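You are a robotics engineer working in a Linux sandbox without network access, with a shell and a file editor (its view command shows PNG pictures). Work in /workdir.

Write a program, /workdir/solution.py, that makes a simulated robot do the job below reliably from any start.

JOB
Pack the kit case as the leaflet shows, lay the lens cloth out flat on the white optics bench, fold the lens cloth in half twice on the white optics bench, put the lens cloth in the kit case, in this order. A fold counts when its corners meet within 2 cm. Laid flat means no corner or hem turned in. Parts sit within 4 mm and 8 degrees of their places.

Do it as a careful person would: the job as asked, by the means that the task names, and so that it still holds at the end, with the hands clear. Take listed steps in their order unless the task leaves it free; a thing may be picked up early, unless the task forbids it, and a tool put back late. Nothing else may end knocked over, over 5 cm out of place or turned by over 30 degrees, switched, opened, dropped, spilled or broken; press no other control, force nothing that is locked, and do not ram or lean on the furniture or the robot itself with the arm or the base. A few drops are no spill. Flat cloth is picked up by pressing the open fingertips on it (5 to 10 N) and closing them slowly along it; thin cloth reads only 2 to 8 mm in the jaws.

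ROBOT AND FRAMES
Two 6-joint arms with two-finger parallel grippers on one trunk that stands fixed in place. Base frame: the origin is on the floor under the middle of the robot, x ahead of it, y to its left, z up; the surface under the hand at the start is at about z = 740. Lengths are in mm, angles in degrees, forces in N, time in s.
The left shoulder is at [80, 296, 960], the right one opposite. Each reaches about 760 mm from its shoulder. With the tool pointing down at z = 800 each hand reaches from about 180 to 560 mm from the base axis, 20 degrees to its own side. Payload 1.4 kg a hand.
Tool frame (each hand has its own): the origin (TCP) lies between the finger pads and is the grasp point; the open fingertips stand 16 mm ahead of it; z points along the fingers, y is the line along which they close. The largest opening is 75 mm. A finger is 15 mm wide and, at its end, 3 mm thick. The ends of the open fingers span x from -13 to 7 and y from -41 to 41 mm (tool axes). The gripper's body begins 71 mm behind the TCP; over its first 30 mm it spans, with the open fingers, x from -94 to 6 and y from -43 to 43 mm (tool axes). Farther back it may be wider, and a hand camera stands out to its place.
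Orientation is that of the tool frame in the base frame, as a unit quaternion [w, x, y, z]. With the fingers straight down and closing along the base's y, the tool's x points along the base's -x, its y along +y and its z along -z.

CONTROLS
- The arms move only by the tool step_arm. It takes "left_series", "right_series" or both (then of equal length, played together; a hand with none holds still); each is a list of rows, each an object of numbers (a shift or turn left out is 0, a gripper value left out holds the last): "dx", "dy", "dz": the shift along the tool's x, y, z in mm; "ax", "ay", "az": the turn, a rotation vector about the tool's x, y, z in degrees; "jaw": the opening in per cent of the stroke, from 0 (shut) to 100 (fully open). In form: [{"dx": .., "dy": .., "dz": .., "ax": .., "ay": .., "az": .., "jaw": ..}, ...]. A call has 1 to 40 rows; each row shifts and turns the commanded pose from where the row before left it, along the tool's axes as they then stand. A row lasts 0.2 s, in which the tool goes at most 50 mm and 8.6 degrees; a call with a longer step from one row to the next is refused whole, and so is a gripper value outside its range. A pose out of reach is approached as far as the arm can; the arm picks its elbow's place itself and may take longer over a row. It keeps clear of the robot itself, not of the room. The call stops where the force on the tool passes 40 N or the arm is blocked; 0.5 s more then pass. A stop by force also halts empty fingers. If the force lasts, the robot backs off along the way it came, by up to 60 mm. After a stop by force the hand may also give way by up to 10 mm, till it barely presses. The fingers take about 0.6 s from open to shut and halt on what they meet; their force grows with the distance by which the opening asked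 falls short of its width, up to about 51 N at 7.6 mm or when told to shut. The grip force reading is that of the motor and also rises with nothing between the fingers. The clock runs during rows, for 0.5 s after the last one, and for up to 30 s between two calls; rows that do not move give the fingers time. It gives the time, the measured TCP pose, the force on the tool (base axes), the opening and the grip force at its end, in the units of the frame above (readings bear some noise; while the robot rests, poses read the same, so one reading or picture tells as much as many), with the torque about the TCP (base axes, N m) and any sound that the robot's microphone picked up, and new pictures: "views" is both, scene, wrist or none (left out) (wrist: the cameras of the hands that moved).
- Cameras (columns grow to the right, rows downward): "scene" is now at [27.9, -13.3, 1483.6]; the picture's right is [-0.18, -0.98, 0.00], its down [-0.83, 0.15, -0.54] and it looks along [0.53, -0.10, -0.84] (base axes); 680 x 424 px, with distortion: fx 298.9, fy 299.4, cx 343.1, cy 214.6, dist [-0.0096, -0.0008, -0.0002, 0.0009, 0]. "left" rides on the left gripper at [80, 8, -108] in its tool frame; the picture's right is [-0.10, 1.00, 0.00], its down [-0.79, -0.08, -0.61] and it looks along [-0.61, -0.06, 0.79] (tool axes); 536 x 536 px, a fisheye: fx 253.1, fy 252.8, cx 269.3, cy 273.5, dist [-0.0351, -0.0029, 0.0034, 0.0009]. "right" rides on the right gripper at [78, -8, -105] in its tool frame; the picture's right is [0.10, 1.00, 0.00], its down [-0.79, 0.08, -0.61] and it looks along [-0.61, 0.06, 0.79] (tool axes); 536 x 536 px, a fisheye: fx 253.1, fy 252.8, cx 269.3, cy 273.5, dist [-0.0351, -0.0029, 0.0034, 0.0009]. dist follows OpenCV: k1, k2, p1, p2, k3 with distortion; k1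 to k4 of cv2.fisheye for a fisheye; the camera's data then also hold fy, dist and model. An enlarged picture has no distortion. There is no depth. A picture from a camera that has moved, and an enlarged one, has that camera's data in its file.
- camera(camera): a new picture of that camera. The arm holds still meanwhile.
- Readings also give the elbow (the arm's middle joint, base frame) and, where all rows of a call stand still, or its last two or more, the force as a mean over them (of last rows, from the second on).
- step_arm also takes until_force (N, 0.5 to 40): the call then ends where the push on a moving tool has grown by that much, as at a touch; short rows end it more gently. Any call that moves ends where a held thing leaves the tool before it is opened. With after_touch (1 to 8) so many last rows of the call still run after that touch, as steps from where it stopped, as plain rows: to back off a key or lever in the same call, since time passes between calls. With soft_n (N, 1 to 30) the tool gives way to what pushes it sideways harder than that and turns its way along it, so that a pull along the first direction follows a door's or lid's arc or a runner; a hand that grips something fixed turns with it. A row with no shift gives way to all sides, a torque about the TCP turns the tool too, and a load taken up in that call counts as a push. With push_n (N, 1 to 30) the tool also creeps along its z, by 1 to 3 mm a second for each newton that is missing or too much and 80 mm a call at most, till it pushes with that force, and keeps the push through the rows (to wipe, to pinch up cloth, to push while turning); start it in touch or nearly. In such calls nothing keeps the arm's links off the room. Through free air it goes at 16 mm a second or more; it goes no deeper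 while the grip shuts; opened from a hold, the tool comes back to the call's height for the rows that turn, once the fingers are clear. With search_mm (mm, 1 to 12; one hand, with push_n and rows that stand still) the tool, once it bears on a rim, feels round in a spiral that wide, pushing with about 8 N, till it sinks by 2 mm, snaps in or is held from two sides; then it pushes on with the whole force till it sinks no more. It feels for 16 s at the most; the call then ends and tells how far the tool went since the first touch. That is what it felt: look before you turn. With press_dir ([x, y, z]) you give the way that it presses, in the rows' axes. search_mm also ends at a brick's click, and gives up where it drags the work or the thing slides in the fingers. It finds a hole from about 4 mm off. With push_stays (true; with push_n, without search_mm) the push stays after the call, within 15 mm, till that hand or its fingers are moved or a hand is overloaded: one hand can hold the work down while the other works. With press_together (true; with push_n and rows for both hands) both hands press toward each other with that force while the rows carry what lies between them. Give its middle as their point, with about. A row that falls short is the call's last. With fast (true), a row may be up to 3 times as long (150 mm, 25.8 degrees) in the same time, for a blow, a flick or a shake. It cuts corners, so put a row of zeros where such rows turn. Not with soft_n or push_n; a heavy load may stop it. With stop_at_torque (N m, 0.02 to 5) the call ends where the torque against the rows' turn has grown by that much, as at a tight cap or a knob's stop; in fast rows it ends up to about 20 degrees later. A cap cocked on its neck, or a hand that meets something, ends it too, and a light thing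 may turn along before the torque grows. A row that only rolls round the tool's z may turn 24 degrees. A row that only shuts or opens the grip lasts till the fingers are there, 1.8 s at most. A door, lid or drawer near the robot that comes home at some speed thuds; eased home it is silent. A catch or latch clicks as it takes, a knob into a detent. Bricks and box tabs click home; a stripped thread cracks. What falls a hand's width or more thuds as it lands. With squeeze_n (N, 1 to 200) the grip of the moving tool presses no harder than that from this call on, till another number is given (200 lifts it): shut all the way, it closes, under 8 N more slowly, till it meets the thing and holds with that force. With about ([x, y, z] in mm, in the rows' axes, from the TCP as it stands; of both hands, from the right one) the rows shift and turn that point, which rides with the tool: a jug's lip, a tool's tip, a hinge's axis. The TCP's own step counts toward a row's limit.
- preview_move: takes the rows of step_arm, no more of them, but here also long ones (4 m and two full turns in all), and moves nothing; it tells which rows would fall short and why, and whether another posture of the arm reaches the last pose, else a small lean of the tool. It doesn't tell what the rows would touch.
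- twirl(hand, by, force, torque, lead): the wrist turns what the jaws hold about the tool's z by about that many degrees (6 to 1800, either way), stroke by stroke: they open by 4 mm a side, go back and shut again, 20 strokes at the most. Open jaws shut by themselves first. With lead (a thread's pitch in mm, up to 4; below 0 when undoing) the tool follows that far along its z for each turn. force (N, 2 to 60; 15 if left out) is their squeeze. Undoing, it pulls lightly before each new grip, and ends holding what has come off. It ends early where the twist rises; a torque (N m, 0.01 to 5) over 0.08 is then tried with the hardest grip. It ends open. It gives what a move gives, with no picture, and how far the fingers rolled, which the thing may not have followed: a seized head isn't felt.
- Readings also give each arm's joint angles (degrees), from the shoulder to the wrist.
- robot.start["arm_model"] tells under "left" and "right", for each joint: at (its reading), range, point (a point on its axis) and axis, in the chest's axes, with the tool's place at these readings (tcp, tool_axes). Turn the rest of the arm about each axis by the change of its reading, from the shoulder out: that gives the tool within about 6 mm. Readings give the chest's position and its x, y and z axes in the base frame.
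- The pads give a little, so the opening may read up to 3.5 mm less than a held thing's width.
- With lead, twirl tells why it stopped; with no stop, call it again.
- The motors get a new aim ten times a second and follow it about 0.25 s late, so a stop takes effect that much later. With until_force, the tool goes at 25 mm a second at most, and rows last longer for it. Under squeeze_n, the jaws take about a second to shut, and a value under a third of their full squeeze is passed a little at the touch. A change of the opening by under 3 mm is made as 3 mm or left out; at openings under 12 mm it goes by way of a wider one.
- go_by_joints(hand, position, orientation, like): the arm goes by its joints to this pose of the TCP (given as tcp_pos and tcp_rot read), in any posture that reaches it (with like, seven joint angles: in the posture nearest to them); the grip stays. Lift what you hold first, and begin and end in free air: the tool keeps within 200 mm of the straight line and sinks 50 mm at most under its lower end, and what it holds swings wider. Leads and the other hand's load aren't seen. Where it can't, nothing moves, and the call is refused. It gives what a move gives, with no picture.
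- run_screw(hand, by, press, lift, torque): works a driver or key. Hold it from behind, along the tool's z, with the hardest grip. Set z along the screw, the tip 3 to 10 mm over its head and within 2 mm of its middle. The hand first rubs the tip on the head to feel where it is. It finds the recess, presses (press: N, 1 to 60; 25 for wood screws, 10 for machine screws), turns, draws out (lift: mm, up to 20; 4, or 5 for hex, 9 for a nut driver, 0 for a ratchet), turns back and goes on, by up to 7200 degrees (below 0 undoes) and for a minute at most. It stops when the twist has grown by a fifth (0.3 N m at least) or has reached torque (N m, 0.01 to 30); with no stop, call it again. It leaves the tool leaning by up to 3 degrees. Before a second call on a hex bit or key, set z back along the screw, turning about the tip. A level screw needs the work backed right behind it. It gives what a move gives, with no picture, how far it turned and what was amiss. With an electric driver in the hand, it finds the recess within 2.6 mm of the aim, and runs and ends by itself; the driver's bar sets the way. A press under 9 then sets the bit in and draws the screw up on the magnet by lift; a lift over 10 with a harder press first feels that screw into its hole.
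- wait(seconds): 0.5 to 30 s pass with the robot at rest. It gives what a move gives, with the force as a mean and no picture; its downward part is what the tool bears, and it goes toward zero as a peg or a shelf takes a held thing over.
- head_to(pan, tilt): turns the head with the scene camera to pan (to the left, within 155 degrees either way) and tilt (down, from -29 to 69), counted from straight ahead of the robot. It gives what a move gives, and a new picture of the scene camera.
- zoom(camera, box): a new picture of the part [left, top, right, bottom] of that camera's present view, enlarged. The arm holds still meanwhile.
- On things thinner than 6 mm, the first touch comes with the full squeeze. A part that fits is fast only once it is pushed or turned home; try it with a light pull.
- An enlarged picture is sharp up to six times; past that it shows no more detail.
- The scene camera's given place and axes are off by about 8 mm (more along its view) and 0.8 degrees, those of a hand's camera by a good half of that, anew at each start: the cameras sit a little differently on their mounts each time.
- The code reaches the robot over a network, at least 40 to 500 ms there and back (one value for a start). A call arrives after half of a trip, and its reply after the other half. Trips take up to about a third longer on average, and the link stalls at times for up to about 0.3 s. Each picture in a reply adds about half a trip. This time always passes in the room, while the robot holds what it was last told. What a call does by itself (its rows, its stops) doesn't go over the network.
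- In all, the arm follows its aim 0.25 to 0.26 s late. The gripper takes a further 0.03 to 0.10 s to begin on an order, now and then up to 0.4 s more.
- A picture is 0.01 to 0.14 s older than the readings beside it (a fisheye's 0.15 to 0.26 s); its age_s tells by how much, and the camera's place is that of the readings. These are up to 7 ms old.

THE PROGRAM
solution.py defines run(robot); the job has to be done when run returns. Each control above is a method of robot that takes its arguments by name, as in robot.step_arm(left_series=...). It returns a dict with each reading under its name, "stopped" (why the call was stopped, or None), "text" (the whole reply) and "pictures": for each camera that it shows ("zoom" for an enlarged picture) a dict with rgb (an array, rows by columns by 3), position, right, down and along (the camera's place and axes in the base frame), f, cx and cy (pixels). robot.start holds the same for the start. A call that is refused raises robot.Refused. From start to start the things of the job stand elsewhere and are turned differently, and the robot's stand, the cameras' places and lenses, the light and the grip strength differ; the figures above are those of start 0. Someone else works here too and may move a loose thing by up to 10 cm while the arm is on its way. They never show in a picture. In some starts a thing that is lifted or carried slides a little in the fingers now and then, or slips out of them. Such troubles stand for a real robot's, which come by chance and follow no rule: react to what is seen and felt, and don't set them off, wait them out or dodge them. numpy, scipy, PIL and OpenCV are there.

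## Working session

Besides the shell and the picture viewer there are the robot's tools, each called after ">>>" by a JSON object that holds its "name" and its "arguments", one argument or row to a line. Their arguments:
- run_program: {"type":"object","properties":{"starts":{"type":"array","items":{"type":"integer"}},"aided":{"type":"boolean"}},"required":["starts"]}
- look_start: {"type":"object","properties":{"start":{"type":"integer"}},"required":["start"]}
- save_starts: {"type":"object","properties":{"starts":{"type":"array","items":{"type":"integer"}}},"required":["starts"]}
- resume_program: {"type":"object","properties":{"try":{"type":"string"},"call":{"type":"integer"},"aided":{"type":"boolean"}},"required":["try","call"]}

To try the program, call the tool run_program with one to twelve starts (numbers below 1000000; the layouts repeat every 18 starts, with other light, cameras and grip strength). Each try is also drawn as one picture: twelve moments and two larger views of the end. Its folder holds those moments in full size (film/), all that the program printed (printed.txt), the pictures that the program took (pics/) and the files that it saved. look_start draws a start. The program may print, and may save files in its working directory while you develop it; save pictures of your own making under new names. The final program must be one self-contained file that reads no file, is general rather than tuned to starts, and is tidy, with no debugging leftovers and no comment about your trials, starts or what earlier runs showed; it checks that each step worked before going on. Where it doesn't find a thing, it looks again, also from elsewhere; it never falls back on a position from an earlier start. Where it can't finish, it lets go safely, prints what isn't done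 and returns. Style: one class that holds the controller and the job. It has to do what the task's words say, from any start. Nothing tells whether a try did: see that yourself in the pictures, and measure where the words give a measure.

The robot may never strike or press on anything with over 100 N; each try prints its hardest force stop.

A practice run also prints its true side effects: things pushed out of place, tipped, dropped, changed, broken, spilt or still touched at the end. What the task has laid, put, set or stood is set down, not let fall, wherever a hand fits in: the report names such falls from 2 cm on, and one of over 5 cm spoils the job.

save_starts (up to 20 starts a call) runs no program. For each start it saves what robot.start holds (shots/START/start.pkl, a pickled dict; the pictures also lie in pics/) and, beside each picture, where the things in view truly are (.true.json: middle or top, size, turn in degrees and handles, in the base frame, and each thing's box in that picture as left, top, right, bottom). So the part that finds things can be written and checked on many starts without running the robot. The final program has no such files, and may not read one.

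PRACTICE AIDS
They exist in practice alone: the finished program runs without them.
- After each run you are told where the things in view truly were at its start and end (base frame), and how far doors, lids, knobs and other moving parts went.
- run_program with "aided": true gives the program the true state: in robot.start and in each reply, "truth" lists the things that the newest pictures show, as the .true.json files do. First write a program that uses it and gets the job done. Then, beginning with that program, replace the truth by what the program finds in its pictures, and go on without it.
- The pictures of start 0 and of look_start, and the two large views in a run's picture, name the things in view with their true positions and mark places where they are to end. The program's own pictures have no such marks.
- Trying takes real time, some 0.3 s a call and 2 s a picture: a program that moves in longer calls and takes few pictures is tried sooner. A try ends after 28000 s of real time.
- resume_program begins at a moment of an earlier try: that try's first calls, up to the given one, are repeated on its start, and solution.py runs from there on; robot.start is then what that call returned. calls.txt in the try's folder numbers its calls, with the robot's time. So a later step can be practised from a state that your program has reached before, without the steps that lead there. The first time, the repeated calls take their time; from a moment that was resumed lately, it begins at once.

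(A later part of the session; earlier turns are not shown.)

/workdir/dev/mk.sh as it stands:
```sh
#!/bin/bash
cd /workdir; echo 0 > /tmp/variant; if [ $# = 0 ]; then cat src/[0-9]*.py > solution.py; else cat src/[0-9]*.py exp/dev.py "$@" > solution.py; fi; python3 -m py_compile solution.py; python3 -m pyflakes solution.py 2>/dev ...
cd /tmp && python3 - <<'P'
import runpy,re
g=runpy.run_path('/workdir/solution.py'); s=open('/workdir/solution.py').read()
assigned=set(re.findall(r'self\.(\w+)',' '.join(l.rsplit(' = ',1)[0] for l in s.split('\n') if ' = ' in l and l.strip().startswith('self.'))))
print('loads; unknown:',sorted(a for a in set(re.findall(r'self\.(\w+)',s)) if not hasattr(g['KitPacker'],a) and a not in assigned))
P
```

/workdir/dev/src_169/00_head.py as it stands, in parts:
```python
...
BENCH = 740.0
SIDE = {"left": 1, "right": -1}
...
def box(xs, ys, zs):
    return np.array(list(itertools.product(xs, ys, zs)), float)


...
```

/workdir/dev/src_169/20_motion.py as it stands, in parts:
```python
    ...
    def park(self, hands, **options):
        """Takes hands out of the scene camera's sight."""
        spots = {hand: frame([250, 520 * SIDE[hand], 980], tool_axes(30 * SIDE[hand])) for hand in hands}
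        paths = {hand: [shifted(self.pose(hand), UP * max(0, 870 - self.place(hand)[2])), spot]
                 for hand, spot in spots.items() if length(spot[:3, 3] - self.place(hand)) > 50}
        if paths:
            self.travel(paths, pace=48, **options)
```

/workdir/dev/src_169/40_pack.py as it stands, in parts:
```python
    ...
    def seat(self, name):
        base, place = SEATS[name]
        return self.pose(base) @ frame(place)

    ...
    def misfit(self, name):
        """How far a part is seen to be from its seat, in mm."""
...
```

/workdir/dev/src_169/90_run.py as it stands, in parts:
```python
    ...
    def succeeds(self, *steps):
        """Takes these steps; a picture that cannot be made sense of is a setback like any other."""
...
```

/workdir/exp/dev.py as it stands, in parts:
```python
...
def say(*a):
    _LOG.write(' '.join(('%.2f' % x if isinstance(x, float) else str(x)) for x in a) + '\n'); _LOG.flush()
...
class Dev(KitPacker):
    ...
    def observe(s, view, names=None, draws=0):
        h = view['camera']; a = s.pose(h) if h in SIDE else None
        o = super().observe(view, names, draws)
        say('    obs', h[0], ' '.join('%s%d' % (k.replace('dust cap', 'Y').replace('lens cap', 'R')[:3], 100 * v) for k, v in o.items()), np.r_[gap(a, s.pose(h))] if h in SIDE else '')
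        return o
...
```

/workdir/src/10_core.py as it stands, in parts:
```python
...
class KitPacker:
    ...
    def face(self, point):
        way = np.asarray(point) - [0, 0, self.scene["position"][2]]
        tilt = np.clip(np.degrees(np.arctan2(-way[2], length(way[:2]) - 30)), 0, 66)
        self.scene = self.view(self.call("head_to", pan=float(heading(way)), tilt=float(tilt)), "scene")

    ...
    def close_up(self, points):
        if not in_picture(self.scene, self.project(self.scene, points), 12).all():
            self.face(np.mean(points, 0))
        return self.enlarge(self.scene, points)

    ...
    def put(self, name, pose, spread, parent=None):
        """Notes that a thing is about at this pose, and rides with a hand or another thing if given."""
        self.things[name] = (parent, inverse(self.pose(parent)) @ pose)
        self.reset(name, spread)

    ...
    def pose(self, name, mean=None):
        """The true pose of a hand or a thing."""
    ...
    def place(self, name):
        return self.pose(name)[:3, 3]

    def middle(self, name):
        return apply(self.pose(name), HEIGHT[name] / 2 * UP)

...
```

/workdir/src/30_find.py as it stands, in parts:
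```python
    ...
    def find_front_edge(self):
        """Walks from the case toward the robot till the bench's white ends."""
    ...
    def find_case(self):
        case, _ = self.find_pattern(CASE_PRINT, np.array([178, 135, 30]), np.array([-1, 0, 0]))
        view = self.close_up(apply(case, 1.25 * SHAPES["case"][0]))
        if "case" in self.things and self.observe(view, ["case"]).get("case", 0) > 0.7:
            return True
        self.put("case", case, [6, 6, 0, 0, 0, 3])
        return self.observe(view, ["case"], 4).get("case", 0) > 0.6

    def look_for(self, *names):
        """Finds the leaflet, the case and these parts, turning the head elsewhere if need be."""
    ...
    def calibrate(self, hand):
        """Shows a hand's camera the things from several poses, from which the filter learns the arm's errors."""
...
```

```bash
cd /workdir && cat > exp/e64.py <<'E'
def main(k):
    k.look_for('dust cap','lens cap'); k.face([480,-250,BENCH]); k.find_case(); k.observe(k.close_up(k.place('lens cap')+box((-180,80),(-150,50),(0,))))
    k.calibrate('right'); k.put('camera',k.seat('camera'),[1,1,1,1,1,1],'case'); k.handled={'camera','lens'}
    k.look_for(); k.front_edge=k.find_front_edge(); say('NOTE camera',k.misfit('camera')); k.at_work='lens'
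    k.park(SIDE); say('NOTE ready',len(k.log)-1)
    for i in range(3):
        ok=k.succeeds(k.free_hands,functools.partial(k.look_for,'lens'))
        say('NOTE look',ok,k.middle('lens') if ok else None, k.pose('lens')[:3,2] if ok else None)
        if ok and k.succeeds(functools.partial(k.pack,'lens')): say('NOTE packed'); break
E
dev/mk.sh exp/e64.py; cat exp/dev.py | head -60
```

```text
loads; unknown: []


import pickle, time, traceback
np.set_printoptions(precision=1, suppress=True, linewidth=200)
_LOG = open('out.txt', 'w')
def say(*a):
    _LOG.write(' '.join(('%.2f' % x if isinstance(x, float) else str(x)) for x in a) + '\n'); _LOG.flush()
TN = {'case': 'kit case', 'camera': 'vision camera', 'lens': 'camera lens', 'dust cap': 'dust cap', 'lens cap': 'lens cap'}
class Dev(KitPacker):
    def __init__(s, robot):
        s.log = []; s.T = {}; s.npic = 0; s.t0 = time.time()
        s.note('start', {}, robot.start)
        if 'scene' not in robot.start.get('pictures', {}): robot.start.setdefault('pictures', {})['scene'] = {}
        super().__init__(robot)
    def note(s, name, args, r):
        for t in r.get('truth') or []:
            if 'centre' in t or 'bench' in t['name']: s.T[t['name']] = t
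        s.log.append(dict(name=name, args=args, r=r))
    def state(s): return pickle.dumps({k: v for k, v in s.__dict__.items() if k not in ('robot', 'log', 'reply', 'scene')} | {'scene': {k: v for k, v in s.scene.items() if k not in ('hsv', 'shades', 'rgb')}})
    def call(s, control, **a):
        s.log[-1]['state'] = s.state()
        r = super().call(control, **a); s.note(control, a, r)
        n = len(s.log) - 1
        if control == 'step_arm':
            for h in SIDE:
                if h + '_series' in a:
                    p = s.pose(h); z = p[:3, 2]
                    say(n, 't%.0f/%.0f' % (r['t'], time.time() - s.t0), h[0], p[:3, 3], 'yaw %.0f tilt %.0f' % (heading(p[:3, 1]) - 90, np.degrees(np.arccos(-z[2]))), 'F', np.array(r[h + '_contact_force']).round().astype(int), 'op %.1f' % r[h + '_opening'],
                        ' '.join('%s=%s' % (k[:5], v) for k, v in a.items() if 'series' not in k and k not in ('press_dir', 'views')), 'REACH' * any('out of reach' in k for k in r), (r['stopped'] or '')[:60], r.get('heard', ''))
        else: say(n, control, a)
        return r
    def errors(s, names):
        return {n: (apply(s.pose(n), UP * HEIGHT[n] / 2) - s.T[TN[n]]['centre']).round(1).tolist() for n in names if n in s.things and TN[n] in s.T}
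    def observe(s, view, names=None, draws=0):
        h = view['camera']; a = s.pose(h) if h in SIDE else None
        o = super().observe(view, names, draws)
        say('    obs', h[0], ' '.join('%s%d' % (k.replace('dust cap', 'Y').replace('lens cap', 'R')[:3], 100 * v) for k, v in o.items()), np.r_[gap(a, s.pose(h))] if h in SIDE else '')
        return o
    def resume(s, run, n):
        L = pickle.load(open('/workdir/runs/%s/log.pkl' % run, 'rb')); st = pickle.loads(L[n]['state']); st.pop('t0'); st.pop('npic')
        s.log = [dict(name='pad', r={})] * n + s.log
        s.__dict__.update(st); s.turning=0; s.handled|=globals().get('HANDLED',set()); s.front_edge=globals().get('EDGE',s.front_edge); s.scene['rgb'] = np.zeros((424, 680, 3), np.uint8)
    def save(s):
        s.log[-1]['state'] = s.state(); pickle.dump(s.log, open('log.pkl', 'wb'))
def run(robot):
    k = Dev(robot)
    try: main(k)
    except Exception: say(traceback.format_exc()); print('EXC')
    finally: k.save()
def _cl(s, tag='', at=None, half=230):
    at = np.array([420, 60, 740.]) if at is None else np.array(at, float)
    v = s.close_up(at + box((-half, half), (-half, half), (0,))); t = s.T['lens cloth']; s.npic += 1
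    im = v['rgb'][..., ::-1].copy(); cv2.putText(im, '%d %s' % (len(s.log) - 1, tag), (5, 22), 0, .8, (255, 0, 0), 2); cv2.imwrite('c%02d.png' % s.npic, im)
    c = np.array(t['own_corners']) + (s.place('case') - s.T['kit case']['centre']) * [1, 1, 0]
    say('CLOTH', len(s.log) - 1, tag, c.round().astype(int).tolist(), t['lies_open'], t['top_z'], 'sides', length(c - np.roll(c, -1, 0)).round(), {k: v for k, v in t.items() if k not in ('name', 'centre', 'corners', 'top_z', 'own_corners', 'lies_open', 'box')} or '')
    return c
Dev.cl = _cl
def _w(s, hand, tag='', half=65):
    c = s.project(s.view(s.robot.start, hand) if 0 else s.picture(hand), s.tip(hand)).astype(int).tolist() if 0 else [265 if hand == 'left' else 273, 265]
    v = s.view(s.call('zoom', camera=hand, box=[c[0] - half, c[1] - half, c[0] + half, c[1] + half]), hand, 'zoom'); s.npic += 1
```

>>> {"name": "resume_program", "arguments": {
  "try": "169_start210",
  "call": 56
}}

```text
start 210: the program ran to its end; ended at 715 s after 193 calls; force stops 0; side effects: none; picture: runs/172_start210/film.png
truly, at the start (base frame, mm): vision camera middle [489.0, -26.0, 765.0], turned -128.0 degrees; camera lens middle [555.0, -95.0, 765.0], turned 78.0 degrees; dust cap middle [390.0, -163.0, 748.0], turned 20.0 degrees; lens cap middle [545.0, -181.0, 748.0], turned -34.0 degrees; lens cloth middle [534.0, 214.0, 762.0], its own corners [[513.0, 278.0, 741.0], [562.0, 211.0, 741.0], [588.0, 81.0, 741.0], [501.0, 222.0, 774.0]], 21% lying open; white optics bench top [605.0, -30.0, 740.0], turned -90.0 degrees; kit case top [460.0, -355.0, 744.0], turned -90.0 degrees; kit case middle [498.0, -355.0, 757.0], turned -90.0 degrees
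truly, at the end (base frame, mm): vision camera middle [607.0, -301.0, 769.0], turned 179.0 degrees; camera lens middle [613.0, -270.0, 783.0], turned 90.0 degrees; dust cap middle [390.0, -163.0, 748.0], turned 20.0 degrees; lens cap middle [545.0, -181.0, 748.0], turned -34.0 degrees; lens cloth middle [534.0, 214.0, 762.0], its own corners [[513.0, 278.0, 741.0], [562.0, 211.0, 741.0], [588.0, 81.0, 741.0], [501.0, 222.0, 774.0]], 21% lying open; white optics bench top [605.0, -30.0, 740.0], turned -90.0 degrees; kit case top [460.0, -355.0, 744.0], turned -90.0 degrees; kit case middle [498.0, -355.0, 757.0], turned -90.0 degrees
```

```bash
cd /workdir; cat runs/172_start210/printed.txt; grep -v "obs" runs/172_start210/out.txt | sed -n '24,150p' | cut -c1-150
```

```text
20 head_to {'pan': 0.0, 'tilt': 58.76448686779546}
21 zoom {'camera': 'scene', 'box': [382, 140, 584, 266]}
22 zoom {'camera': 'scene', 'box': [441, 136, 538, 197]}
GUESS 22 lens 0.22 None axis [0.1 0.3 0.9] case 5s
23 zoom {'camera': 'scene', 'box': [480, 212, 577, 273]}
GUESS 23 lens 0.33 None axis [1. 0. 0.] None 3s
24 zoom {'camera': 'scene', 'box': [461, 154, 558, 215]}
GUESS 24 lens 0.29 None axis [1. 0. 0.] None 2s
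25 zoom {'camera': 'scene', 'box': [61, 231, 158, 292]}
GUESS 25 lens 0.24 None axis [1. 0. 0.] None 2s
26 zoom {'camera': 'scene', 'box': [443, 130, 540, 191]}
GUESS 26 lens 0.18 None axis [0.1 0.3 0.9] case 4s
27 head_to {'pan': -27.512002623851455, 'tilt': 55.4350241685851}
28 zoom {'camera': 'scene', 'box': [261, 130, 478, 265]}
29 zoom {'camera': 'scene', 'box': [338, 138, 435, 199]}
GUESS 29 lens 0.29 None axis [-1.  0.  0.] None 3s
30 zoom {'camera': 'scene', 'box': [316, 128, 413, 189]}
GUESS 30 lens 0.20 None axis [0.1 0.3 0.9] case 5s
31 zoom {'camera': 'scene', 'box': [372, 179, 469, 240]}
GUESS 31 lens 0.31 None axis [1. 0. 0.] None 2s
32 zoom {'camera': 'scene', 'box': [274, 145, 371, 206]}
GUESS 32 lens 0.51 None axis [-1. -0.  0.] None 2s
33 zoom {'camera': 'scene', 'box': [269, 137, 366, 197]}
GUESS 33 lens 0.53 None axis [ 1.  -0.1  0. ] None 3s
34 zoom {'camera': 'scene', 'box': [316, 123, 413, 183]}
GUESS 34 lens 0.22 None axis [0.1 0.3 0.9] case 4s
35 head_to {'pan': 27.512002623851455, 'tilt': 55.59312202478392}
36 head_to {'pan': -34.64792850214822, 'tilt': 51.152663161884796}
37 zoom {'camera': 'scene', 'box': [230, 157, 450, 294]}
38 zoom {'camera': 'scene', 'box': [285, 156, 382, 216]}
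GUESS 38 lens 0.22 None axis [0.1 0.3 0.9] case 5s
39 zoom {'camera': 'scene', 'box': [346, 201, 443, 261]}
GUESS 39 lens 0.31 None axis [1. 0. 0.] None 3s
40 zoom {'camera': 'scene', 'box': [307, 161, 405, 221]}
GUESS 40 lens 0.28 None axis [-1.  0.  0.] None 4s
41 zoom {'camera': 'scene', 'box': [246, 176, 343, 237]}
GUESS 41 lens 0.51 None axis [-1.  0.  0.] None 4s
42 zoom {'camera': 'scene', 'box': [239, 167, 336, 228]}
GUESS 42 lens 0.52 None axis [-1.  0.  0.] None 4s
43 zoom {'camera': 'scene', 'box': [238, 165, 335, 226]}
GUESS 43 lens 0.20 None axis [0.9 0.5 0. ] None 3s
44 zoom {'camera': 'scene', 'box': [284, 150, 381, 211]}
GUESS 44 lens 0.22 None axis [0.1 0.3 0.9] case 6s
45 head_to {'pan': -11.768288932020644, 'tilt': 58.54577599795414}
46 zoom {'camera': 'scene', 'box': [330, 123, 539, 253]}
47 zoom {'camera': 'scene', 'box': [387, 120, 485, 181]}
GUESS 47 lens 0.20 None axis [0.1 0.3 0.9] case 5s
48 zoom {'camera': 'scene', 'box': [435, 186, 532, 246]}
GUESS 48 lens 0.32 None axis [1. 0. 0.] None 3s
49 zoom {'camera': 'scene', 'box': [409, 134, 506, 195]}
GUESS 49 lens 0.29 None axis [1. 0. 0.] None 3s
50 zoom {'camera': 'scene', 'box': [14, 284, 111, 345]}
GUESS 50 lens 0.22 None axis [-1.  0.  0.] None 4s
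51 zoom {'camera': 'scene', 'box': [341, 129, 438, 189]}
GUESS 51 lens 0.53 None axis [ 1.  -0.1  0. ] None 4s
NOTE look True [ 616.  -262.2  783. ] [ 1.  -0.1  0. ]
52 t268/221 r [ 603.  -261.6  837. ] yaw 0 tilt 23 F [2 0 0] op 0.0    
53 t269/222 r [ 615.7 -261.2  828.4] yaw 0 tilt 26 F [1 0 0] op 0.0    
54 t274/225 r [ 591.  -205.1  811.5] yaw 0 tilt 23 F [ 0 -2  0] op 0.0    
55 t276/226 r [ 588.7 -204.9  878.4] yaw 1 tilt 26 F [4 0 0] op 0.0    
56 t278/227 r [ 248.2 -517.4  978.8] yaw -30 tilt 12 F [ 0  1 -1] op 0.0    
57 head_to {'pan': 0.0, 'tilt': 58.781597235653635}
58 zoom {'camera': 'scene', 'box': [383, 140, 583, 265]}
59 zoom {'camera': 'scene', 'box': [439, 136, 537, 197]}
GUESS 59 lens 0.20 None axis [0.1 0.3 0.9] case 5s
60 zoom {'camera': 'scene', 'box': [480, 212, 577, 272]}
GUESS 60 lens 0.32 None axis [1. 0. 0.] None 3s
61 zoom {'camera': 'scene', 'box': [461, 154, 558, 215]}
GUESS 61 lens 0.29 None axis [1. 0. 0.] None 3s
62 zoom {'camera': 'scene', 'box': [60, 232, 157, 293]}
GUESS 62 lens 0.22 None axis [1. 0. 0.] None 4s
63 zoom {'camera': 'scene', 'box': [443, 130, 540, 191]}
GUESS 63 lens 0.20 None axis [0.1 0.3 0.9] case 5s
64 head_to {'pan': -27.512002623851455, 'tilt': 55.4350241685851}
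65 zoom {'camera': 'scene', 'box': [260, 131, 478, 267]}
66 zoom {'camera': 'scene', 'box': [338, 138, 435, 198]}
GUESS 66 lens 0.28 None axis [-1.  0.  0.] None 4s
67 zoom {'camera': 'scene', 'box': [373, 180, 470, 241]}
GUESS 67 lens 0.32 None axis [-1.  0.  0.] None 4s
68 zoom {'camera': 'scene', 'box': [316, 129, 414, 190]}
GUESS 68 lens 0.20 None axis [0.1 0.3 0.9] case 6s
69 zoom {'camera': 'scene', 'box': [276, 146, 373, 206]}
GUESS 69 lens 0.40 None axis [ 0.9 -0.5  0. ] None 5s
70 zoom {'camera': 'scene', 'box': [418, 131, 515, 191]}
GUESS 70 lens 0.23 None axis [0. 1. 0.] None 3s
71 zoom {'camera': 'scene', 'box': [316, 123, 413, 184]}
GUESS 71 lens 0.18 None axis [0.1 0.3 0.9] case 6s
72 head_to {'pan': 27.512002623851455, 'tilt': 55.59670042243912}
73 head_to {'pan': -34.87764229716799, 'tilt': 51.07461889730254}
74 zoom {'camera': 'scene', 'box': [229, 156, 448, 293]}
75 zoom {'camera': 'scene', 'box': [282, 155, 380, 216]}
GUESS 75 lens 0.20 None axis [0.1 0.3 0.9] case 6s
76 zoom {'camera': 'scene', 'box': [307, 162, 404, 223]}
GUESS 76 lens 0.29 None axis [1. 0. 0.] None 4s
77 zoom {'camera': 'scene', 'box': [344, 200, 441, 261]}
GUESS 77 lens 0.32 None axis [-1.  0.  0.] None 4s
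78 zoom {'camera': 'scene', 'box': [245, 176, 342, 236]}
GUESS 78 lens 0.38 None axis [ 0.9 -0.5  0. ] None 3s
79 zoom {'camera': 'scene', 'box': [367, 155, 464, 215]}
GUESS 79 lens 0.23 None axis [0.5 0.9 0. ] None 5s
80 zoom {'camera': 'scene', 'box': [325, 180, 422, 241]}
GUESS 80 lens 0.24 None axis [1. 0. 0.] None 4s
81 zoom {'camera': 'scene', 'box': [282, 150, 379, 211]}
GUESS 81 lens 0.22 None axis [0.1 0.3 0.9] case 7s
82 head_to {'pan': -11.768288932020644, 'tilt': 58.542386348934514}
83 zoom {'camera': 'scene', 'box': [330, 122, 539, 252]}
84 zoom {'camera': 'scene', 'box': [386, 119, 483, 180]}
GUESS 84 lens 0.18 None axis [0.1 0.3 0.9] case 5s
85 zoom {'camera': 'scene', 'box': [435, 184, 532, 245]}
GUESS 85 lens 0.33 None axis [1. 0. 0.] None 3s
86 zoom {'camera': 'scene', 'box': [408, 134, 505, 195]}
GUESS 86 lens 0.31 None axis [1. 0. 0.] None 4s
87 zoom {'camera': 'scene', 'box': [14, 283, 111, 344]}
GUESS 87 lens 0.22 None axis [-1.  0.  0.] None 3s
88 zoom {'camera': 'scene', 'box': [343, 127, 440, 188]}
GUESS 88 lens 0.41 None axis [ 0.9 -0.5  0. ] None 3s
89 zoom {'camera': 'scene', 'box': [53, 118, 150, 179]}
GUESS 89 lens 0.23 None axis [-1.  0.  0.] None 3s
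90 zoom {'camera': 'scene', 'box': [17, 269, 114, 329]}
GUESS 90 lens 0.22 None axis [1. 0. 0.] None 3s
91 zoom {'camera': 'scene', 'box': [388, 113, 485, 174]}
GUESS 91 lens 0.20 None axis [0.1 0.3 0.9] case 4s
SETBACK Setback: not found: lens
92 head_to {'pan': 0.0, 'tilt': 58.774755111185776}
93 zoom {'camera': 'scene', 'box': [383, 140, 584, 265]}
94 zoom {'camera': 'scene', 'box': [440, 136, 537, 197]}
GUESS 94 lens 0.20 None axis [0.1 0.3 0.9] case 4s
```

View /workdir/runs/172_start210/film.png

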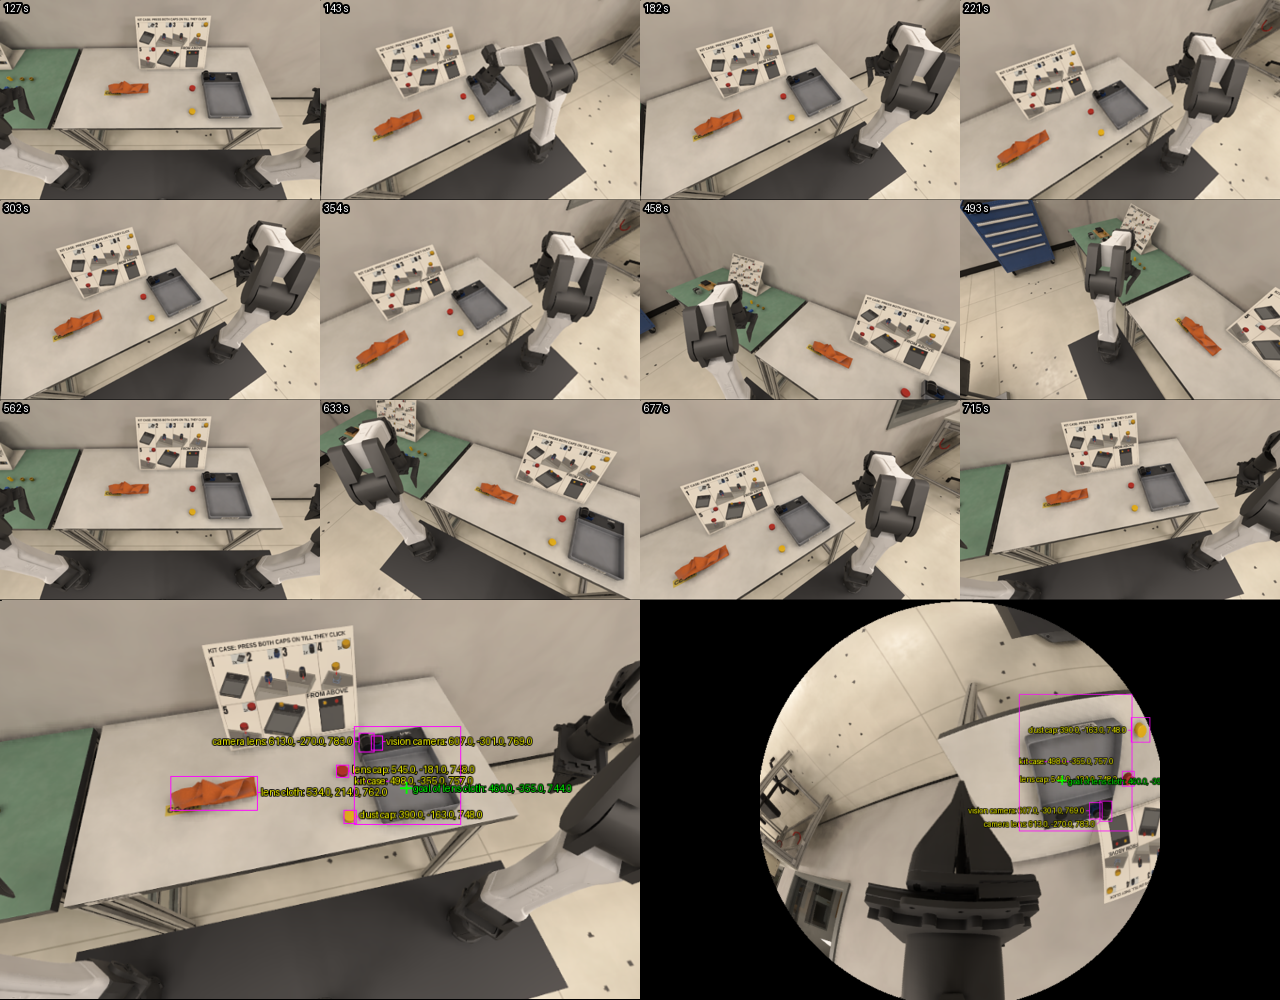

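```bash
cd /workdir && dev/mk.sh && awk 'length>120' solution.py && cp solution.py dev/solution_173.py && cp -r src dev/src_173; grep -c "say(\|pickle\|open(" solution.py; wc solution.py
```

```text
loads; unknown: []
0
  1946  13015 105405 solution.py
```

>>> {"name": "run_program", "arguments": {
  "starts": [211,212,213,214,215,216,217,218,219,220,221,222]
}}

```text
start 211: the program ran to its end; ended at 959 s after 385 calls; force stops 0; side effects: none; picture: runs/173_start211/film.png
truly, at the start (base frame, mm): vision camera middle [451.0, -237.0, 765.0], turned -73.0 degrees; camera lens middle [380.0, -245.0, 765.0], turned -162.0 degrees; dust cap middle [465.0, -158.0, 748.0], turned 168.0 degrees; lens cap middle [382.0, -180.0, 748.0], turned 158.0 degrees; lens cloth middle [371.0, 186.0, 755.0], its own corners [[370.0, 250.0, 741.0], [405.0, 178.0, 741.0], [428.0, 51.0, 741.0], [263.0, 132.0, 741.0]], 29% lying open; white optics bench top [505.0, -80.0, 740.0], turned -90.0 degrees; kit case top [360.0, -405.0, 744.0], turned -90.0 degrees; kit case middle [398.0, -405.0, 757.0], turned -90.0 degrees; leaflet middle [673.0, -49.0, 873.0], turned -85.0 degrees
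truly, at the end (base frame, mm): vision camera middle [506.0, -353.0, 769.0], turned 90.0 degrees; camera lens middle [505.0, -458.0, 769.0], turned 168.0 degrees; dust cap middle [506.0, -353.0, 799.0], turned 137.0 degrees; lens cap middle [505.0, -458.0, 796.0], turned 129.0 degrees; lens cloth middle [365.0, -415.0, 748.0], its own corners [[412.0, -328.0, 745.0], [412.0, -332.0, 761.0], [407.0, -325.0, 752.0], [410.0, -326.0, 745.0]], 26% lying open; white optics bench top [505.0, -80.0, 740.0], turned -90.0 degrees; kit case top [360.0, -405.0, 744.0], turned -90.0 degrees; kit case middle [398.0, -405.0, 757.0], turned -90.0 degrees; small carriage middle [345.0, 860.0, 767.0], turned -98.0 degrees; bearing cap middle [440.0, 825.0, 748.0], turned -98.0 degrees; thumb nut middle [520.0, 765.0, 749.0], turned -90.0 degrees
Done: finding the things
Setback: the move was stopped: stopped in row 4 (right hand): the held thing left the tool; the commanded pose is now the measured one
Done: packing the camera
Done: packing the lens
Done: packing the dust cap
Done: packing the lens cap
Done: spreading, folding and stowing the cloth

start 212: the program ran to its end; ended at 1892 s after 829 calls; force stops 0; side effects: none; picture: runs/173_start212/film.png
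truly, at the start (base frame, mm): vision camera middle [523.0, -86.0, 765.0], turned 155.0 degrees; camera lens middle [534.0, -165.0, 765.0], turned -27.0 degrees; dust cap middle [274.0, -60.0, 748.0], turned -130.0 degrees; lens cap middle [441.0, -71.0, 748.0], turned 48.0 degrees; lens cloth middle [413.0, 240.0, 760.0], its own corners [[402.0, 304.0, 741.0], [445.0, 234.0, 741.0], [469.0, 115.0, 741.0], [396.0, 145.0, 755.0]], 21% lying open; white optics bench top [505.0, -30.0, 740.0], turned -90.0 degrees; kit case top [360.0, -355.0, 744.0], turned -90.0 degrees; kit case middle [398.0, -355.0, 757.0], turned -90.0 degrees; leaflet middle [685.0, -63.0, 873.0], turned -90.0 degrees
truly, at the end (base frame, mm): vision camera middle [505.0, -302.0, 769.0], turned 90.0 degrees; camera lens middle [506.0, -409.0, 769.0], turned -56.0 degrees; dust cap middle [505.0, -302.0, 798.0], turned -173.0 degrees; lens cap middle [506.0, -409.0, 796.0], turned 3.0 degrees; lens cloth middle [367.0, -357.0, 749.0], its own corners [[417.0, -266.0, 749.0], [411.0, -287.0, 766.0], [407.0, -274.0, 762.0], [412.0, -268.0, 754.0]], 26% lying open; white optics bench top [505.0, -30.0, 740.0], turned -90.0 degrees; kit case top [360.0, -355.0, 744.0], turned -90.0 degrees; kit case middle [398.0, -355.0, 757.0], turned -90.0 degrees
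Done: finding the things
Done: packing the camera
Done: packing the lens
Done: packing the dust cap
Done: packing the lens cap
Setback: the move was stopped: stopped in row 3 (left hand): the held thing left the tool; the commanded pose is now the measured one
Done: spreading, folding and stowing the cloth

start 213: the program ran to its end; ended at 600 s after 268 calls; force stops 0; side effects: none; picture: runs/173_start213/film.png
truly, at the start (base frame, mm): vision camera middle [571.0, -283.0, 765.0], turned 108.0 degrees; camera lens middle [369.0, -237.0, 765.0], turned -18.0 degrees; dust cap middle [468.0, -131.0, 748.0], turned -14.0 degrees; lens cap middle [463.0, -246.0, 748.0], turned 96.0 degrees; lens cloth middle [450.0, 203.0, 761.0], its own corners [[442.0, 260.0, 741.0], [477.0, 194.0, 741.0], [499.0, 76.0, 741.0], [413.0, 171.0, 755.0]], 19% lying open; white optics bench top [505.0, -130.0, 740.0], turned -90.0 degrees; kit case top [360.0, -455.0, 744.0], turned -90.0 degrees; kit case middle [398.0, -455.0, 757.0], turned -90.0 degrees; leaflet middle [707.0, -148.0, 873.0], turned -90.0 degrees
truly, at the end (base frame, mm): vision camera middle [506.0, -402.0, 769.0], turned 90.0 degrees; camera lens middle [506.0, -509.0, 769.0], turned -63.0 degrees; dust cap middle [506.0, -402.0, 798.0], turned -59.0 degrees; lens cap middle [506.0, -509.0, 796.0], turned 51.0 degrees; lens cloth middle [350.0, -437.0, 748.0], its own corners [[381.0, -349.0, 764.0], [374.0, -349.0, 764.0], [386.0, -350.0, 765.0], [384.0, -349.0, 753.0]], 26% lying open; white optics bench top [505.0, -130.0, 740.0], turned -90.0 degrees; kit case top [360.0, -455.0, 744.0], turned -90.0 degrees; kit case middle [398.0, -455.0, 757.0], turned -90.0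 degrees; small carriage middle [345.0, 810.0, 767.0], turned -98.0 degrees; bearing cap middle [440.0, 775.0, 748.0], turned -98.0 degrees; thumb nut middle [520.0, 715.0, 749.0], turned -90.0 degrees; thumb nut middle [520.0, 775.0, 749.0], turned -90.0 degrees
Done: finding the things
Done: packing the camera
Done: packing the lens
Done: packing the dust cap
Done: packing the lens cap
Done: spreading, folding and stowing the cloth

start 214: the program ran to its end; ended at 858 s after 374 calls; force stops 0; side effects: none; picture: runs/173_start214/film.png
truly, at the start (base frame, mm): vision camera middle [501.0, -34.0, 765.0], turned 82.0 degrees; camera lens middle [541.0, 19.0, 765.0], turned -179.0 degrees; dust cap middle [417.0, -28.0, 748.0], turned -109.0 degrees; lens cap middle [355.0, -81.0, 748.0], turned 161.0 degrees; lens cloth middle [556.0, 366.0, 761.0], its own corners [[543.0, 429.0, 741.0], [580.0, 357.0, 741.0], [588.0, 234.0, 741.0], [608.0, 293.0, 762.0]], 20% lying open; white optics bench top [605.0, 70.0, 740.0], turned -90.0 degrees; kit case top [460.0, -255.0, 744.0], turned -90.0 degrees; kit case middle [498.0, -255.0, 757.0], turned -90.0 degrees; leaflet middle [706.0, 94.0, 873.0], turned -87.0 degrees
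truly, at the end (base frame, mm): vision camera middle [606.0, -201.0, 769.0], turned 90.0 degrees; camera lens middle [606.0, -309.0, 769.0], turned 148.0 degrees; dust cap middle [606.0, -201.0, 798.0], turned -124.0 degrees; lens cap middle [606.0, -309.0, 796.0], turned 131.0 degrees; lens cloth middle [470.0, -270.0, 748.0], its own corners [[535.0, -194.0, 748.0], [528.0, -193.0, 747.0], [529.0, -197.0, 758.0], [534.0, -198.0, 746.0]], 26% lying open; white optics bench top [605.0, 70.0, 740.0], turned -90.0 degrees; kit case top [460.0, -255.0, 744.0], turned -90.0 degrees
Done: finding the things
Done: packing the camera
Done: packing the lens
Done: packing the dust cap
Done: packing the lens cap
Done: spreading, folding and stowing the cloth

start 215: the program ran to its end; ended at 571 s after 263 calls; force stops 0; side effects: none; picture: runs/173_start215/film.png
truly, at the start (base frame, mm): vision camera middle [545.0, -197.0, 765.0], turned 39.0 degrees; camera lens middle [503.0, -135.0, 765.0], turned 13.0 degrees; dust cap middle [436.0, -202.0, 748.0], turned 13.0 degrees; lens cap middle [320.0, -110.0, 748.0], turned 53.0 degrees; lens cloth middle [442.0, 260.0, 759.0], its own corners [[397.0, 316.0, 741.0], [458.0, 250.0, 741.0], [526.0, 161.0, 741.0], [479.0, 295.0, 741.0]], 22% lying open; white optics bench top [555.0, -80.0, 740.0], turned -90.0 degrees; kit case top [410.0, -405.0, 744.0], turned -90.0 degrees; kit case middle [448.0, -405.0, 757.0], turned -90.0 degrees
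truly, at the end (base frame, mm): vision camera middle [555.0, -352.0, 769.0], turned 0.0 degrees; camera lens middle [556.0, -460.0, 769.0], turned -18.0 degrees; dust cap middle [555.0, -352.0, 798.0], turned -2.0 degrees; lens cap middle [556.0, -460.0, 796.0], turned 8.0 degrees; lens cloth middle [421.0, -419.0, 748.0], its own corners [[469.0, -328.0, 750.0], [467.0, -341.0, 750.0], [472.0, -340.0, 752.0], [472.0, -330.0, 745.0]], 26% lying open; white optics bench top [555.0, -80.0, 740.0], turned -90.0 degrees; kit case top [410.0, -405.0, 744.0], turned -90.0 degrees; kit case middle [448.0, -405.0, 757.0], turned -90.0 degrees; small carriage middle [395.0, 860.0, 767.0], turned -98.0 degrees
Done: finding the things
Done: packing the camera
Done: packing the lens
Done: packing the dust cap
Done: packing the lens cap
Done: spreading, folding and stowing the cloth

start 216: the program ran to its end; ended at 2552 s after 1175 calls; force stops 0; side effects: none; picture: runs/173_start216/film.png
truly, at the start (base frame, mm): vision camera middle [560.0, 79.0, 765.0], turned -160.0 degrees; camera lens middle [351.0, 141.0, 765.0], turned 131.0 degrees; dust cap middle [464.0, 131.0, 748.0], turned 33.0 degrees; lens cap middle [443.0, -41.0, 748.0], turned -111.0 degrees; lens cloth middle [498.0, 399.0, 759.0], its own corners [[455.0, 454.0, 741.0], [518.0, 403.0, 741.0], [588.0, 308.0, 741.0], [580.0, 405.0, 742.0]], 20% lying open; white optics bench top [555.0, 120.0, 740.0], turned -90.0 degrees; kit case top [410.0, -205.0, 744.0], turned -90.0 degrees; kit case middle [448.0, -205.0, 757.0], turned -90.0 degrees; leaflet middle [717.0, 151.0, 873.0], turned -95.0 degrees
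truly, at the end (base frame, mm): vision camera middle [556.0, -152.0, 769.0], turned -180.0 degrees; camera lens middle [556.0, -259.0, 769.0], turned 71.0 degrees; dust cap middle [556.0, -152.0, 799.0], turned 3.0 degrees; lens cap middle [556.0, -259.0, 796.0], turned -170.0 degrees; lens cloth middle [417.0, -212.0, 749.0], its own corners [[467.0, -130.0, 764.0], [473.0, -131.0, 745.0], [474.0, -130.0, 747.0], [455.0, -127.0, 763.0]], 26% lying open; white optics bench top [555.0, 120.0, 740.0], turned -90.0 degrees; kit case top [410.0, -205.0, 744.0], turned -90.0 degrees
Done: finding the things
Done: packing the camera
Done: packing the lens
Done: packing the dust cap
Done: packing the lens cap
Setback: the move was stopped: out of reach
Setback: the move was stopped: out of reach
Setback: the move was stopped: out of reach
Setback: the move was stopped: out of reach
Setback: the move was stopped: out of reach
Done: spreading, folding and stowing the cloth

start 217: the program ran to its end; ended at 719 s after 329 calls; force stops 0; side effects: none; picture: runs/173_start217/film.png
truly, at the start (base frame, mm): vision camera middle [482.0, -136.0, 765.0], turned 140.0 degrees; camera lens middle [545.0, -20.0, 765.0], turned -37.0 degrees; dust cap middle [380.0, -102.0, 748.0], turned 70.0 degrees; lens cap middle [686.0, -204.0, 748.0], turned 78.0 degrees; lens cloth middle [482.0, 329.0, 760.0], its own corners [[452.0, 390.0, 741.0], [506.0, 338.0, 747.0], [555.0, 216.0, 741.0], [546.0, 269.0, 744.0]], 21% lying open; white optics bench top [605.0, -30.0, 740.0], turned -90.0 degrees; kit case top [460.0, -355.0, 744.0], turned -90.0 degrees; kit case middle [498.0, -355.0, 757.0], turned -90.0 degrees; leaflet middle [737.0, 77.0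, 873.0], turned -85.0 degrees
truly, at the end (base frame, mm): vision camera middle [606.0, -301.0, 769.0], turned 90.0 degrees; camera lens middle [607.0, -409.0, 769.0], turned -82.0 degrees; dust cap middle [606.0, -301.0, 798.0], turned 40.0 degrees; lens cap middle [607.0, -409.0, 796.0], turned 60.0 degrees; lens cloth middle [456.0, -345.0, 748.0], its own corners [[492.0, -254.0, 755.0], [484.0, -254.0, 755.0], [488.0, -249.0, 747.0], [491.0, -250.0, 746.0]], 27% lying open; white optics bench top [605.0, -30.0, 740.0], turned -90.0 degrees; kit case top [460.0, -355.0, 744.0], turned -90.0 degrees; kit case middle [498.0, -355.0, 757.0], turned -90.0 degrees
Done: finding the things
Done: packing the camera
Setback: the lens is not where it was
Done: packing the lens
Done: packing the dust cap
Done: packing the lens cap
Done: spreading, folding and stowing the cloth

start 218: the program ran to its end; ended at 516 s after 211 calls; force stops 0; side effects: none; picture: runs/173_start218/film.png
truly, at the start (base frame, mm): vision camera middle [576.0, -184.0, 765.0], turned -124.0 degrees; camera lens middle [466.0, -75.0, 765.0], turned 121.0 degrees; dust cap middle [387.0, -229.0, 748.0], turned 40.0 degrees; lens cap middle [566.0, -73.0, 748.0], turned -89.0 degrees; lens cloth middle [431.0, 240.0, 763.0], its own corners [[408.0, 292.0, 741.0], [462.0, 242.0, 741.0], [488.0, 109.0, 741.0], [409.0, 245.0, 786.0]], 20% lying open; white optics bench top [555.0, -80.0, 740.0], turned -90.0 degrees; kit case top [410.0, -405.0, 744.0], turned -90.0 degrees; kit case middle [448.0, -405.0, 757.0], turned -90.0 degrees
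truly, at the end (base frame, mm): vision camera middle [556.0, -351.0, 769.0], turned 180.0 degrees; camera lens middle [556.0, -458.0, 769.0], turned 76.0 degrees; dust cap middle [556.0, -351.0, 798.0], turned 26.0 degrees; lens cap middle [556.0, -458.0, 796.0], turned -134.0 degrees; lens cloth middle [417.0, -413.0, 748.0], its own corners [[468.0, -329.0, 745.0], [464.0, -329.0, 752.0], [458.0, -324.0, 753.0], [467.0, -329.0, 750.0]], 26% lying open; white optics bench top [555.0, -80.0, 740.0], turned -90.0 degrees; kit case top [410.0, -405.0, 744.0], turned -90.0 degrees; kit case middle [448.0, -405.0, 757.0], turned -90.0 degrees; small carriage middle [395.0, 860.0, 767.0], turned -98.0 degrees
Done: finding the things
Done: packing the camera
Done: packing the lens
Done: packing the dust cap
Done: packing the lens cap
Done: spreading, folding and stowing the cloth

start 219: the program ran to its end; ended at 534 s after 236 calls; force stops 0; side effects: none; picture: runs/173_start219/film.png
truly, at the start (base frame, mm): vision camera middle [490.0, -162.0, 765.0], turned -165.0 degrees; camera lens middle [558.0, -208.0, 765.0], turned -121.0 degrees; dust cap middle [407.0, -228.0, 748.0], turned -48.0 degrees; lens cap middle [318.0, -38.0, 748.0], turned -152.0 degrees; lens cloth middle [425.0, 165.0, 761.0], its own corners [[428.0, 253.0, 741.0], [430.0, 167.0, 741.0], [432.0, 23.0, 741.0], [465.0, 186.0, 772.0]], 20% lying open; white optics bench top [555.0, -80.0, 740.0], turned -90.0 degrees; kit case top [410.0, -405.0, 744.0], turned -90.0 degrees; kit case middle [448.0, -405.0, 757.0], turned -90.0 degrees; leaflet middle [721.0, -88.0, 873.0], turned -94.0 degrees
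truly, at the end (base frame, mm): vision camera middle [556.0, -352.0, 769.0], turned 180.0 degrees; camera lens middle [556.0, -459.0, 769.0], turned -157.0 degrees; dust cap middle [556.0, -352.0, 798.0], turned -59.0 degrees; lens cap middle [556.0, -459.0, 796.0], turned 148.0 degrees; lens cloth middle [431.0, -426.0, 748.0], its own corners [[496.0, -348.0, 746.0], [501.0, -361.0, 746.0], [493.0, -356.0, 760.0], [496.0, -351.0, 749.0]], 25% lying open; white optics bench top [555.0, -80.0, 740.0], turned -90.0 degrees; kit case top [410.0, -405.0, 744.0], turned -90.0 degrees; kit case middle [448.0, -405.0, 757.0], turned -90.0 degrees; small carriage middle [395.0, 860.0, 767.0], turned -98.0 degrees
Done: finding the things
Done: packing the camera
Setback: the move was stopped: stopped in row 6 (right hand): the held thing left the tool; the commanded pose is now the measured one
Setback: the lens is not where it was
Done: packing the lens
Done: packing the dust cap
Done: packing the lens cap
Done: spreading, folding and stowing the cloth

start 220: the program ran to its end; ended at 1000 s after 417 calls; force stops 0; side effects: none; picture: runs/173_start220/film.png
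truly, at the start (base frame, mm): vision camera middle [477.0, -101.0, 765.0], turned 147.0 degrees; camera lens middle [536.0, 35.0, 765.0], turned -97.0 degrees; dust cap middle [482.0, 60.0, 748.0], turned -76.0 degrees; lens cap middle [574.0, -24.0, 748.0], turned 88.0 degrees; lens cloth middle [486.0, 295.0, 760.0], its own corners [[434.0, 344.0, 741.0], [494.0, 303.0, 741.0], [594.0, 205.0, 741.0], [458.0, 271.0, 774.0]], 19% lying open; white optics bench top [555.0, 70.0, 740.0], turned -90.0 degrees; kit case top [410.0, -255.0, 744.0], turned -90.0 degrees; kit case middle [448.0, -255.0, 757.0], turned -90.0 degrees
truly, at the end (base frame, mm): vision camera middle [555.0, -201.0, 769.0], turned 90.0 degrees; camera lens middle [556.0, -309.0, 769.0], turned -127.0 degrees; dust cap middle [555.0, -201.0, 798.0], turned -110.0 degrees; lens cap middle [556.0, -309.0, 796.0], turned 57.0 degrees; lens cloth middle [424.0, -268.0, 749.0], its own corners [[473.0, -184.0, 745.0], [471.0, -184.0, 746.0], [478.0, -182.0, 754.0], [483.0, -189.0, 753.0]], 26% lying open; white optics bench top [555.0, 70.0, 740.0], turned -90.0 degrees; kit case top [410.0, -255.0, 744.0], turned -90.0 degrees; kit case middle [448.0, -255.0, 757.0], turned -90.0 degrees
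Done: finding the things
Done: packing the camera
Done: packing the lens
Done: packing the dust cap
Done: packing the lens cap
Done: spreading, folding and stowing the cloth

start 221: the program ran to its end; ended at 2379 s after 1024 calls; force stops 1, the hardest at 40 N; side effects: none; picture: runs/173_start221/film.png
truly, at the start (base frame, mm): vision camera middle [475.0, -211.0, 765.0], turned -106.0 degrees; camera lens middle [523.0, -100.0, 765.0], turned -37.0 degrees; dust cap middle [416.0, -83.0, 748.0], turned -168.0 degrees; lens cap middle [610.0, -145.0, 748.0], turned 8.0 degrees; lens cloth middle [503.0, 167.0, 760.0], its own corners [[509.0, 248.0, 741.0], [516.0, 155.0, 741.0], [483.0, 16.0, 741.0], [534.0, 175.0, 784.0]], 20% lying open; white optics bench top [555.0, -80.0, 740.0], turned -90.0 degrees; kit case top [410.0, -405.0, 744.0], turned -90.0 degrees; kit case middle [448.0, -405.0, 757.0], turned -90.0 degrees
truly, at the end (base frame, mm): vision camera middle [555.0, -352.0, 769.0], turned -90.0 degrees; camera lens middle [556.0, -459.0, 769.0], turned -83.0 degrees; dust cap middle [555.0, -352.0, 798.0], turned 162.0 degrees; lens cap middle [556.0, -459.0, 796.0], turned -23.0 degrees; lens cloth middle [403.0, -390.0, 749.0], its own corners [[431.0, -299.0, 764.0], [428.0, -304.0, 760.0], [439.0, -302.0, 763.0], [435.0, -299.0, 754.0]], 26% lying open; white optics bench top [555.0, -80.0, 740.0], turned -90.0 degrees; kit case top [410.0, -405.0, 744.0], turned -90.0 degrees; kit case middle [448.0, -405.0, 757.0], turned -90.0 degrees; small carriage middle [395.0, 860.0, 767.0], turned -98.0 degrees
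Done: finding the things
Done: packing the camera
Done: packing the lens
Done: packing the dust cap
Done: packing the lens cap
Done: spreading, folding and stowing the cloth

start 222: the program ran to its end; ended at 442 s after 208 calls; force stops 0; side effects: none; picture: runs/173_start222/film.png
truly, at the start (base frame, mm): vision camera middle [491.0, -123.0, 765.0], turned -29.0 degrees; camera lens middle [322.0, -232.0, 765.0], turned 62.0 degrees; dust cap middle [586.0, -213.0, 748.0], turned 26.0 degrees; lens cap middle [570.0, -135.0, 748.0], turned 40.0 degrees; lens cloth middle [485.0, 167.0, 759.0], its own corners [[481.0, 245.0, 741.0], [503.0, 156.0, 741.0], [509.0, 32.0, 751.0], [555.0, 118.0, 743.0]], 21% lying open; white optics bench top [555.0, -130.0, 740.0], turned -90.0 degrees; kit case top [410.0, -455.0, 744.0], turned -90.0 degrees; kit case middle [448.0, -455.0, 757.0], turned -90.0 degrees; leaflet middle [753.0, -113.0, 873.0], turned -88.0 degrees
truly, at the end (base frame, mm): vision camera middle [556.0, -402.0, 769.0], turned -89.0 degrees; camera lens middle [556.0, -509.0, 769.0], turned 34.0 degrees; dust cap middle [556.0, -402.0, 798.0], turned -3.0 degrees; lens cap middle [556.0, -509.0, 796.0], turned 12.0 degrees; lens cloth middle [426.0, -472.0, 748.0], its own corners [[490.0, -393.0, 748.0], [492.0, -400.0, 747.0], [489.0, -400.0, 751.0], [484.0, -398.0, 750.0]], 26% lying open; white optics bench top [555.0, -130.0, 740.0], turned -90.0 degrees; kit case top [410.0, -455.0, 744.0], turned -90.0 degrees; kit case middle [448.0, -455.0, 757.0], turned -90.0 degrees; small carriage middle [395.0, 810.0, 767.0], turned -98.0 degrees; bearing cap middle [490.0, 775.0, 748.0], turned -98.0 degrees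; thumb nut middle [570.0, 715.0, 749.0], turned -90.0 degrees
Done: finding the things
Done: packing the camera
Done: packing the lens
Done: packing the dust cap
Done: packing the lens cap
Done: spreading, folding and stowing the cloth
```

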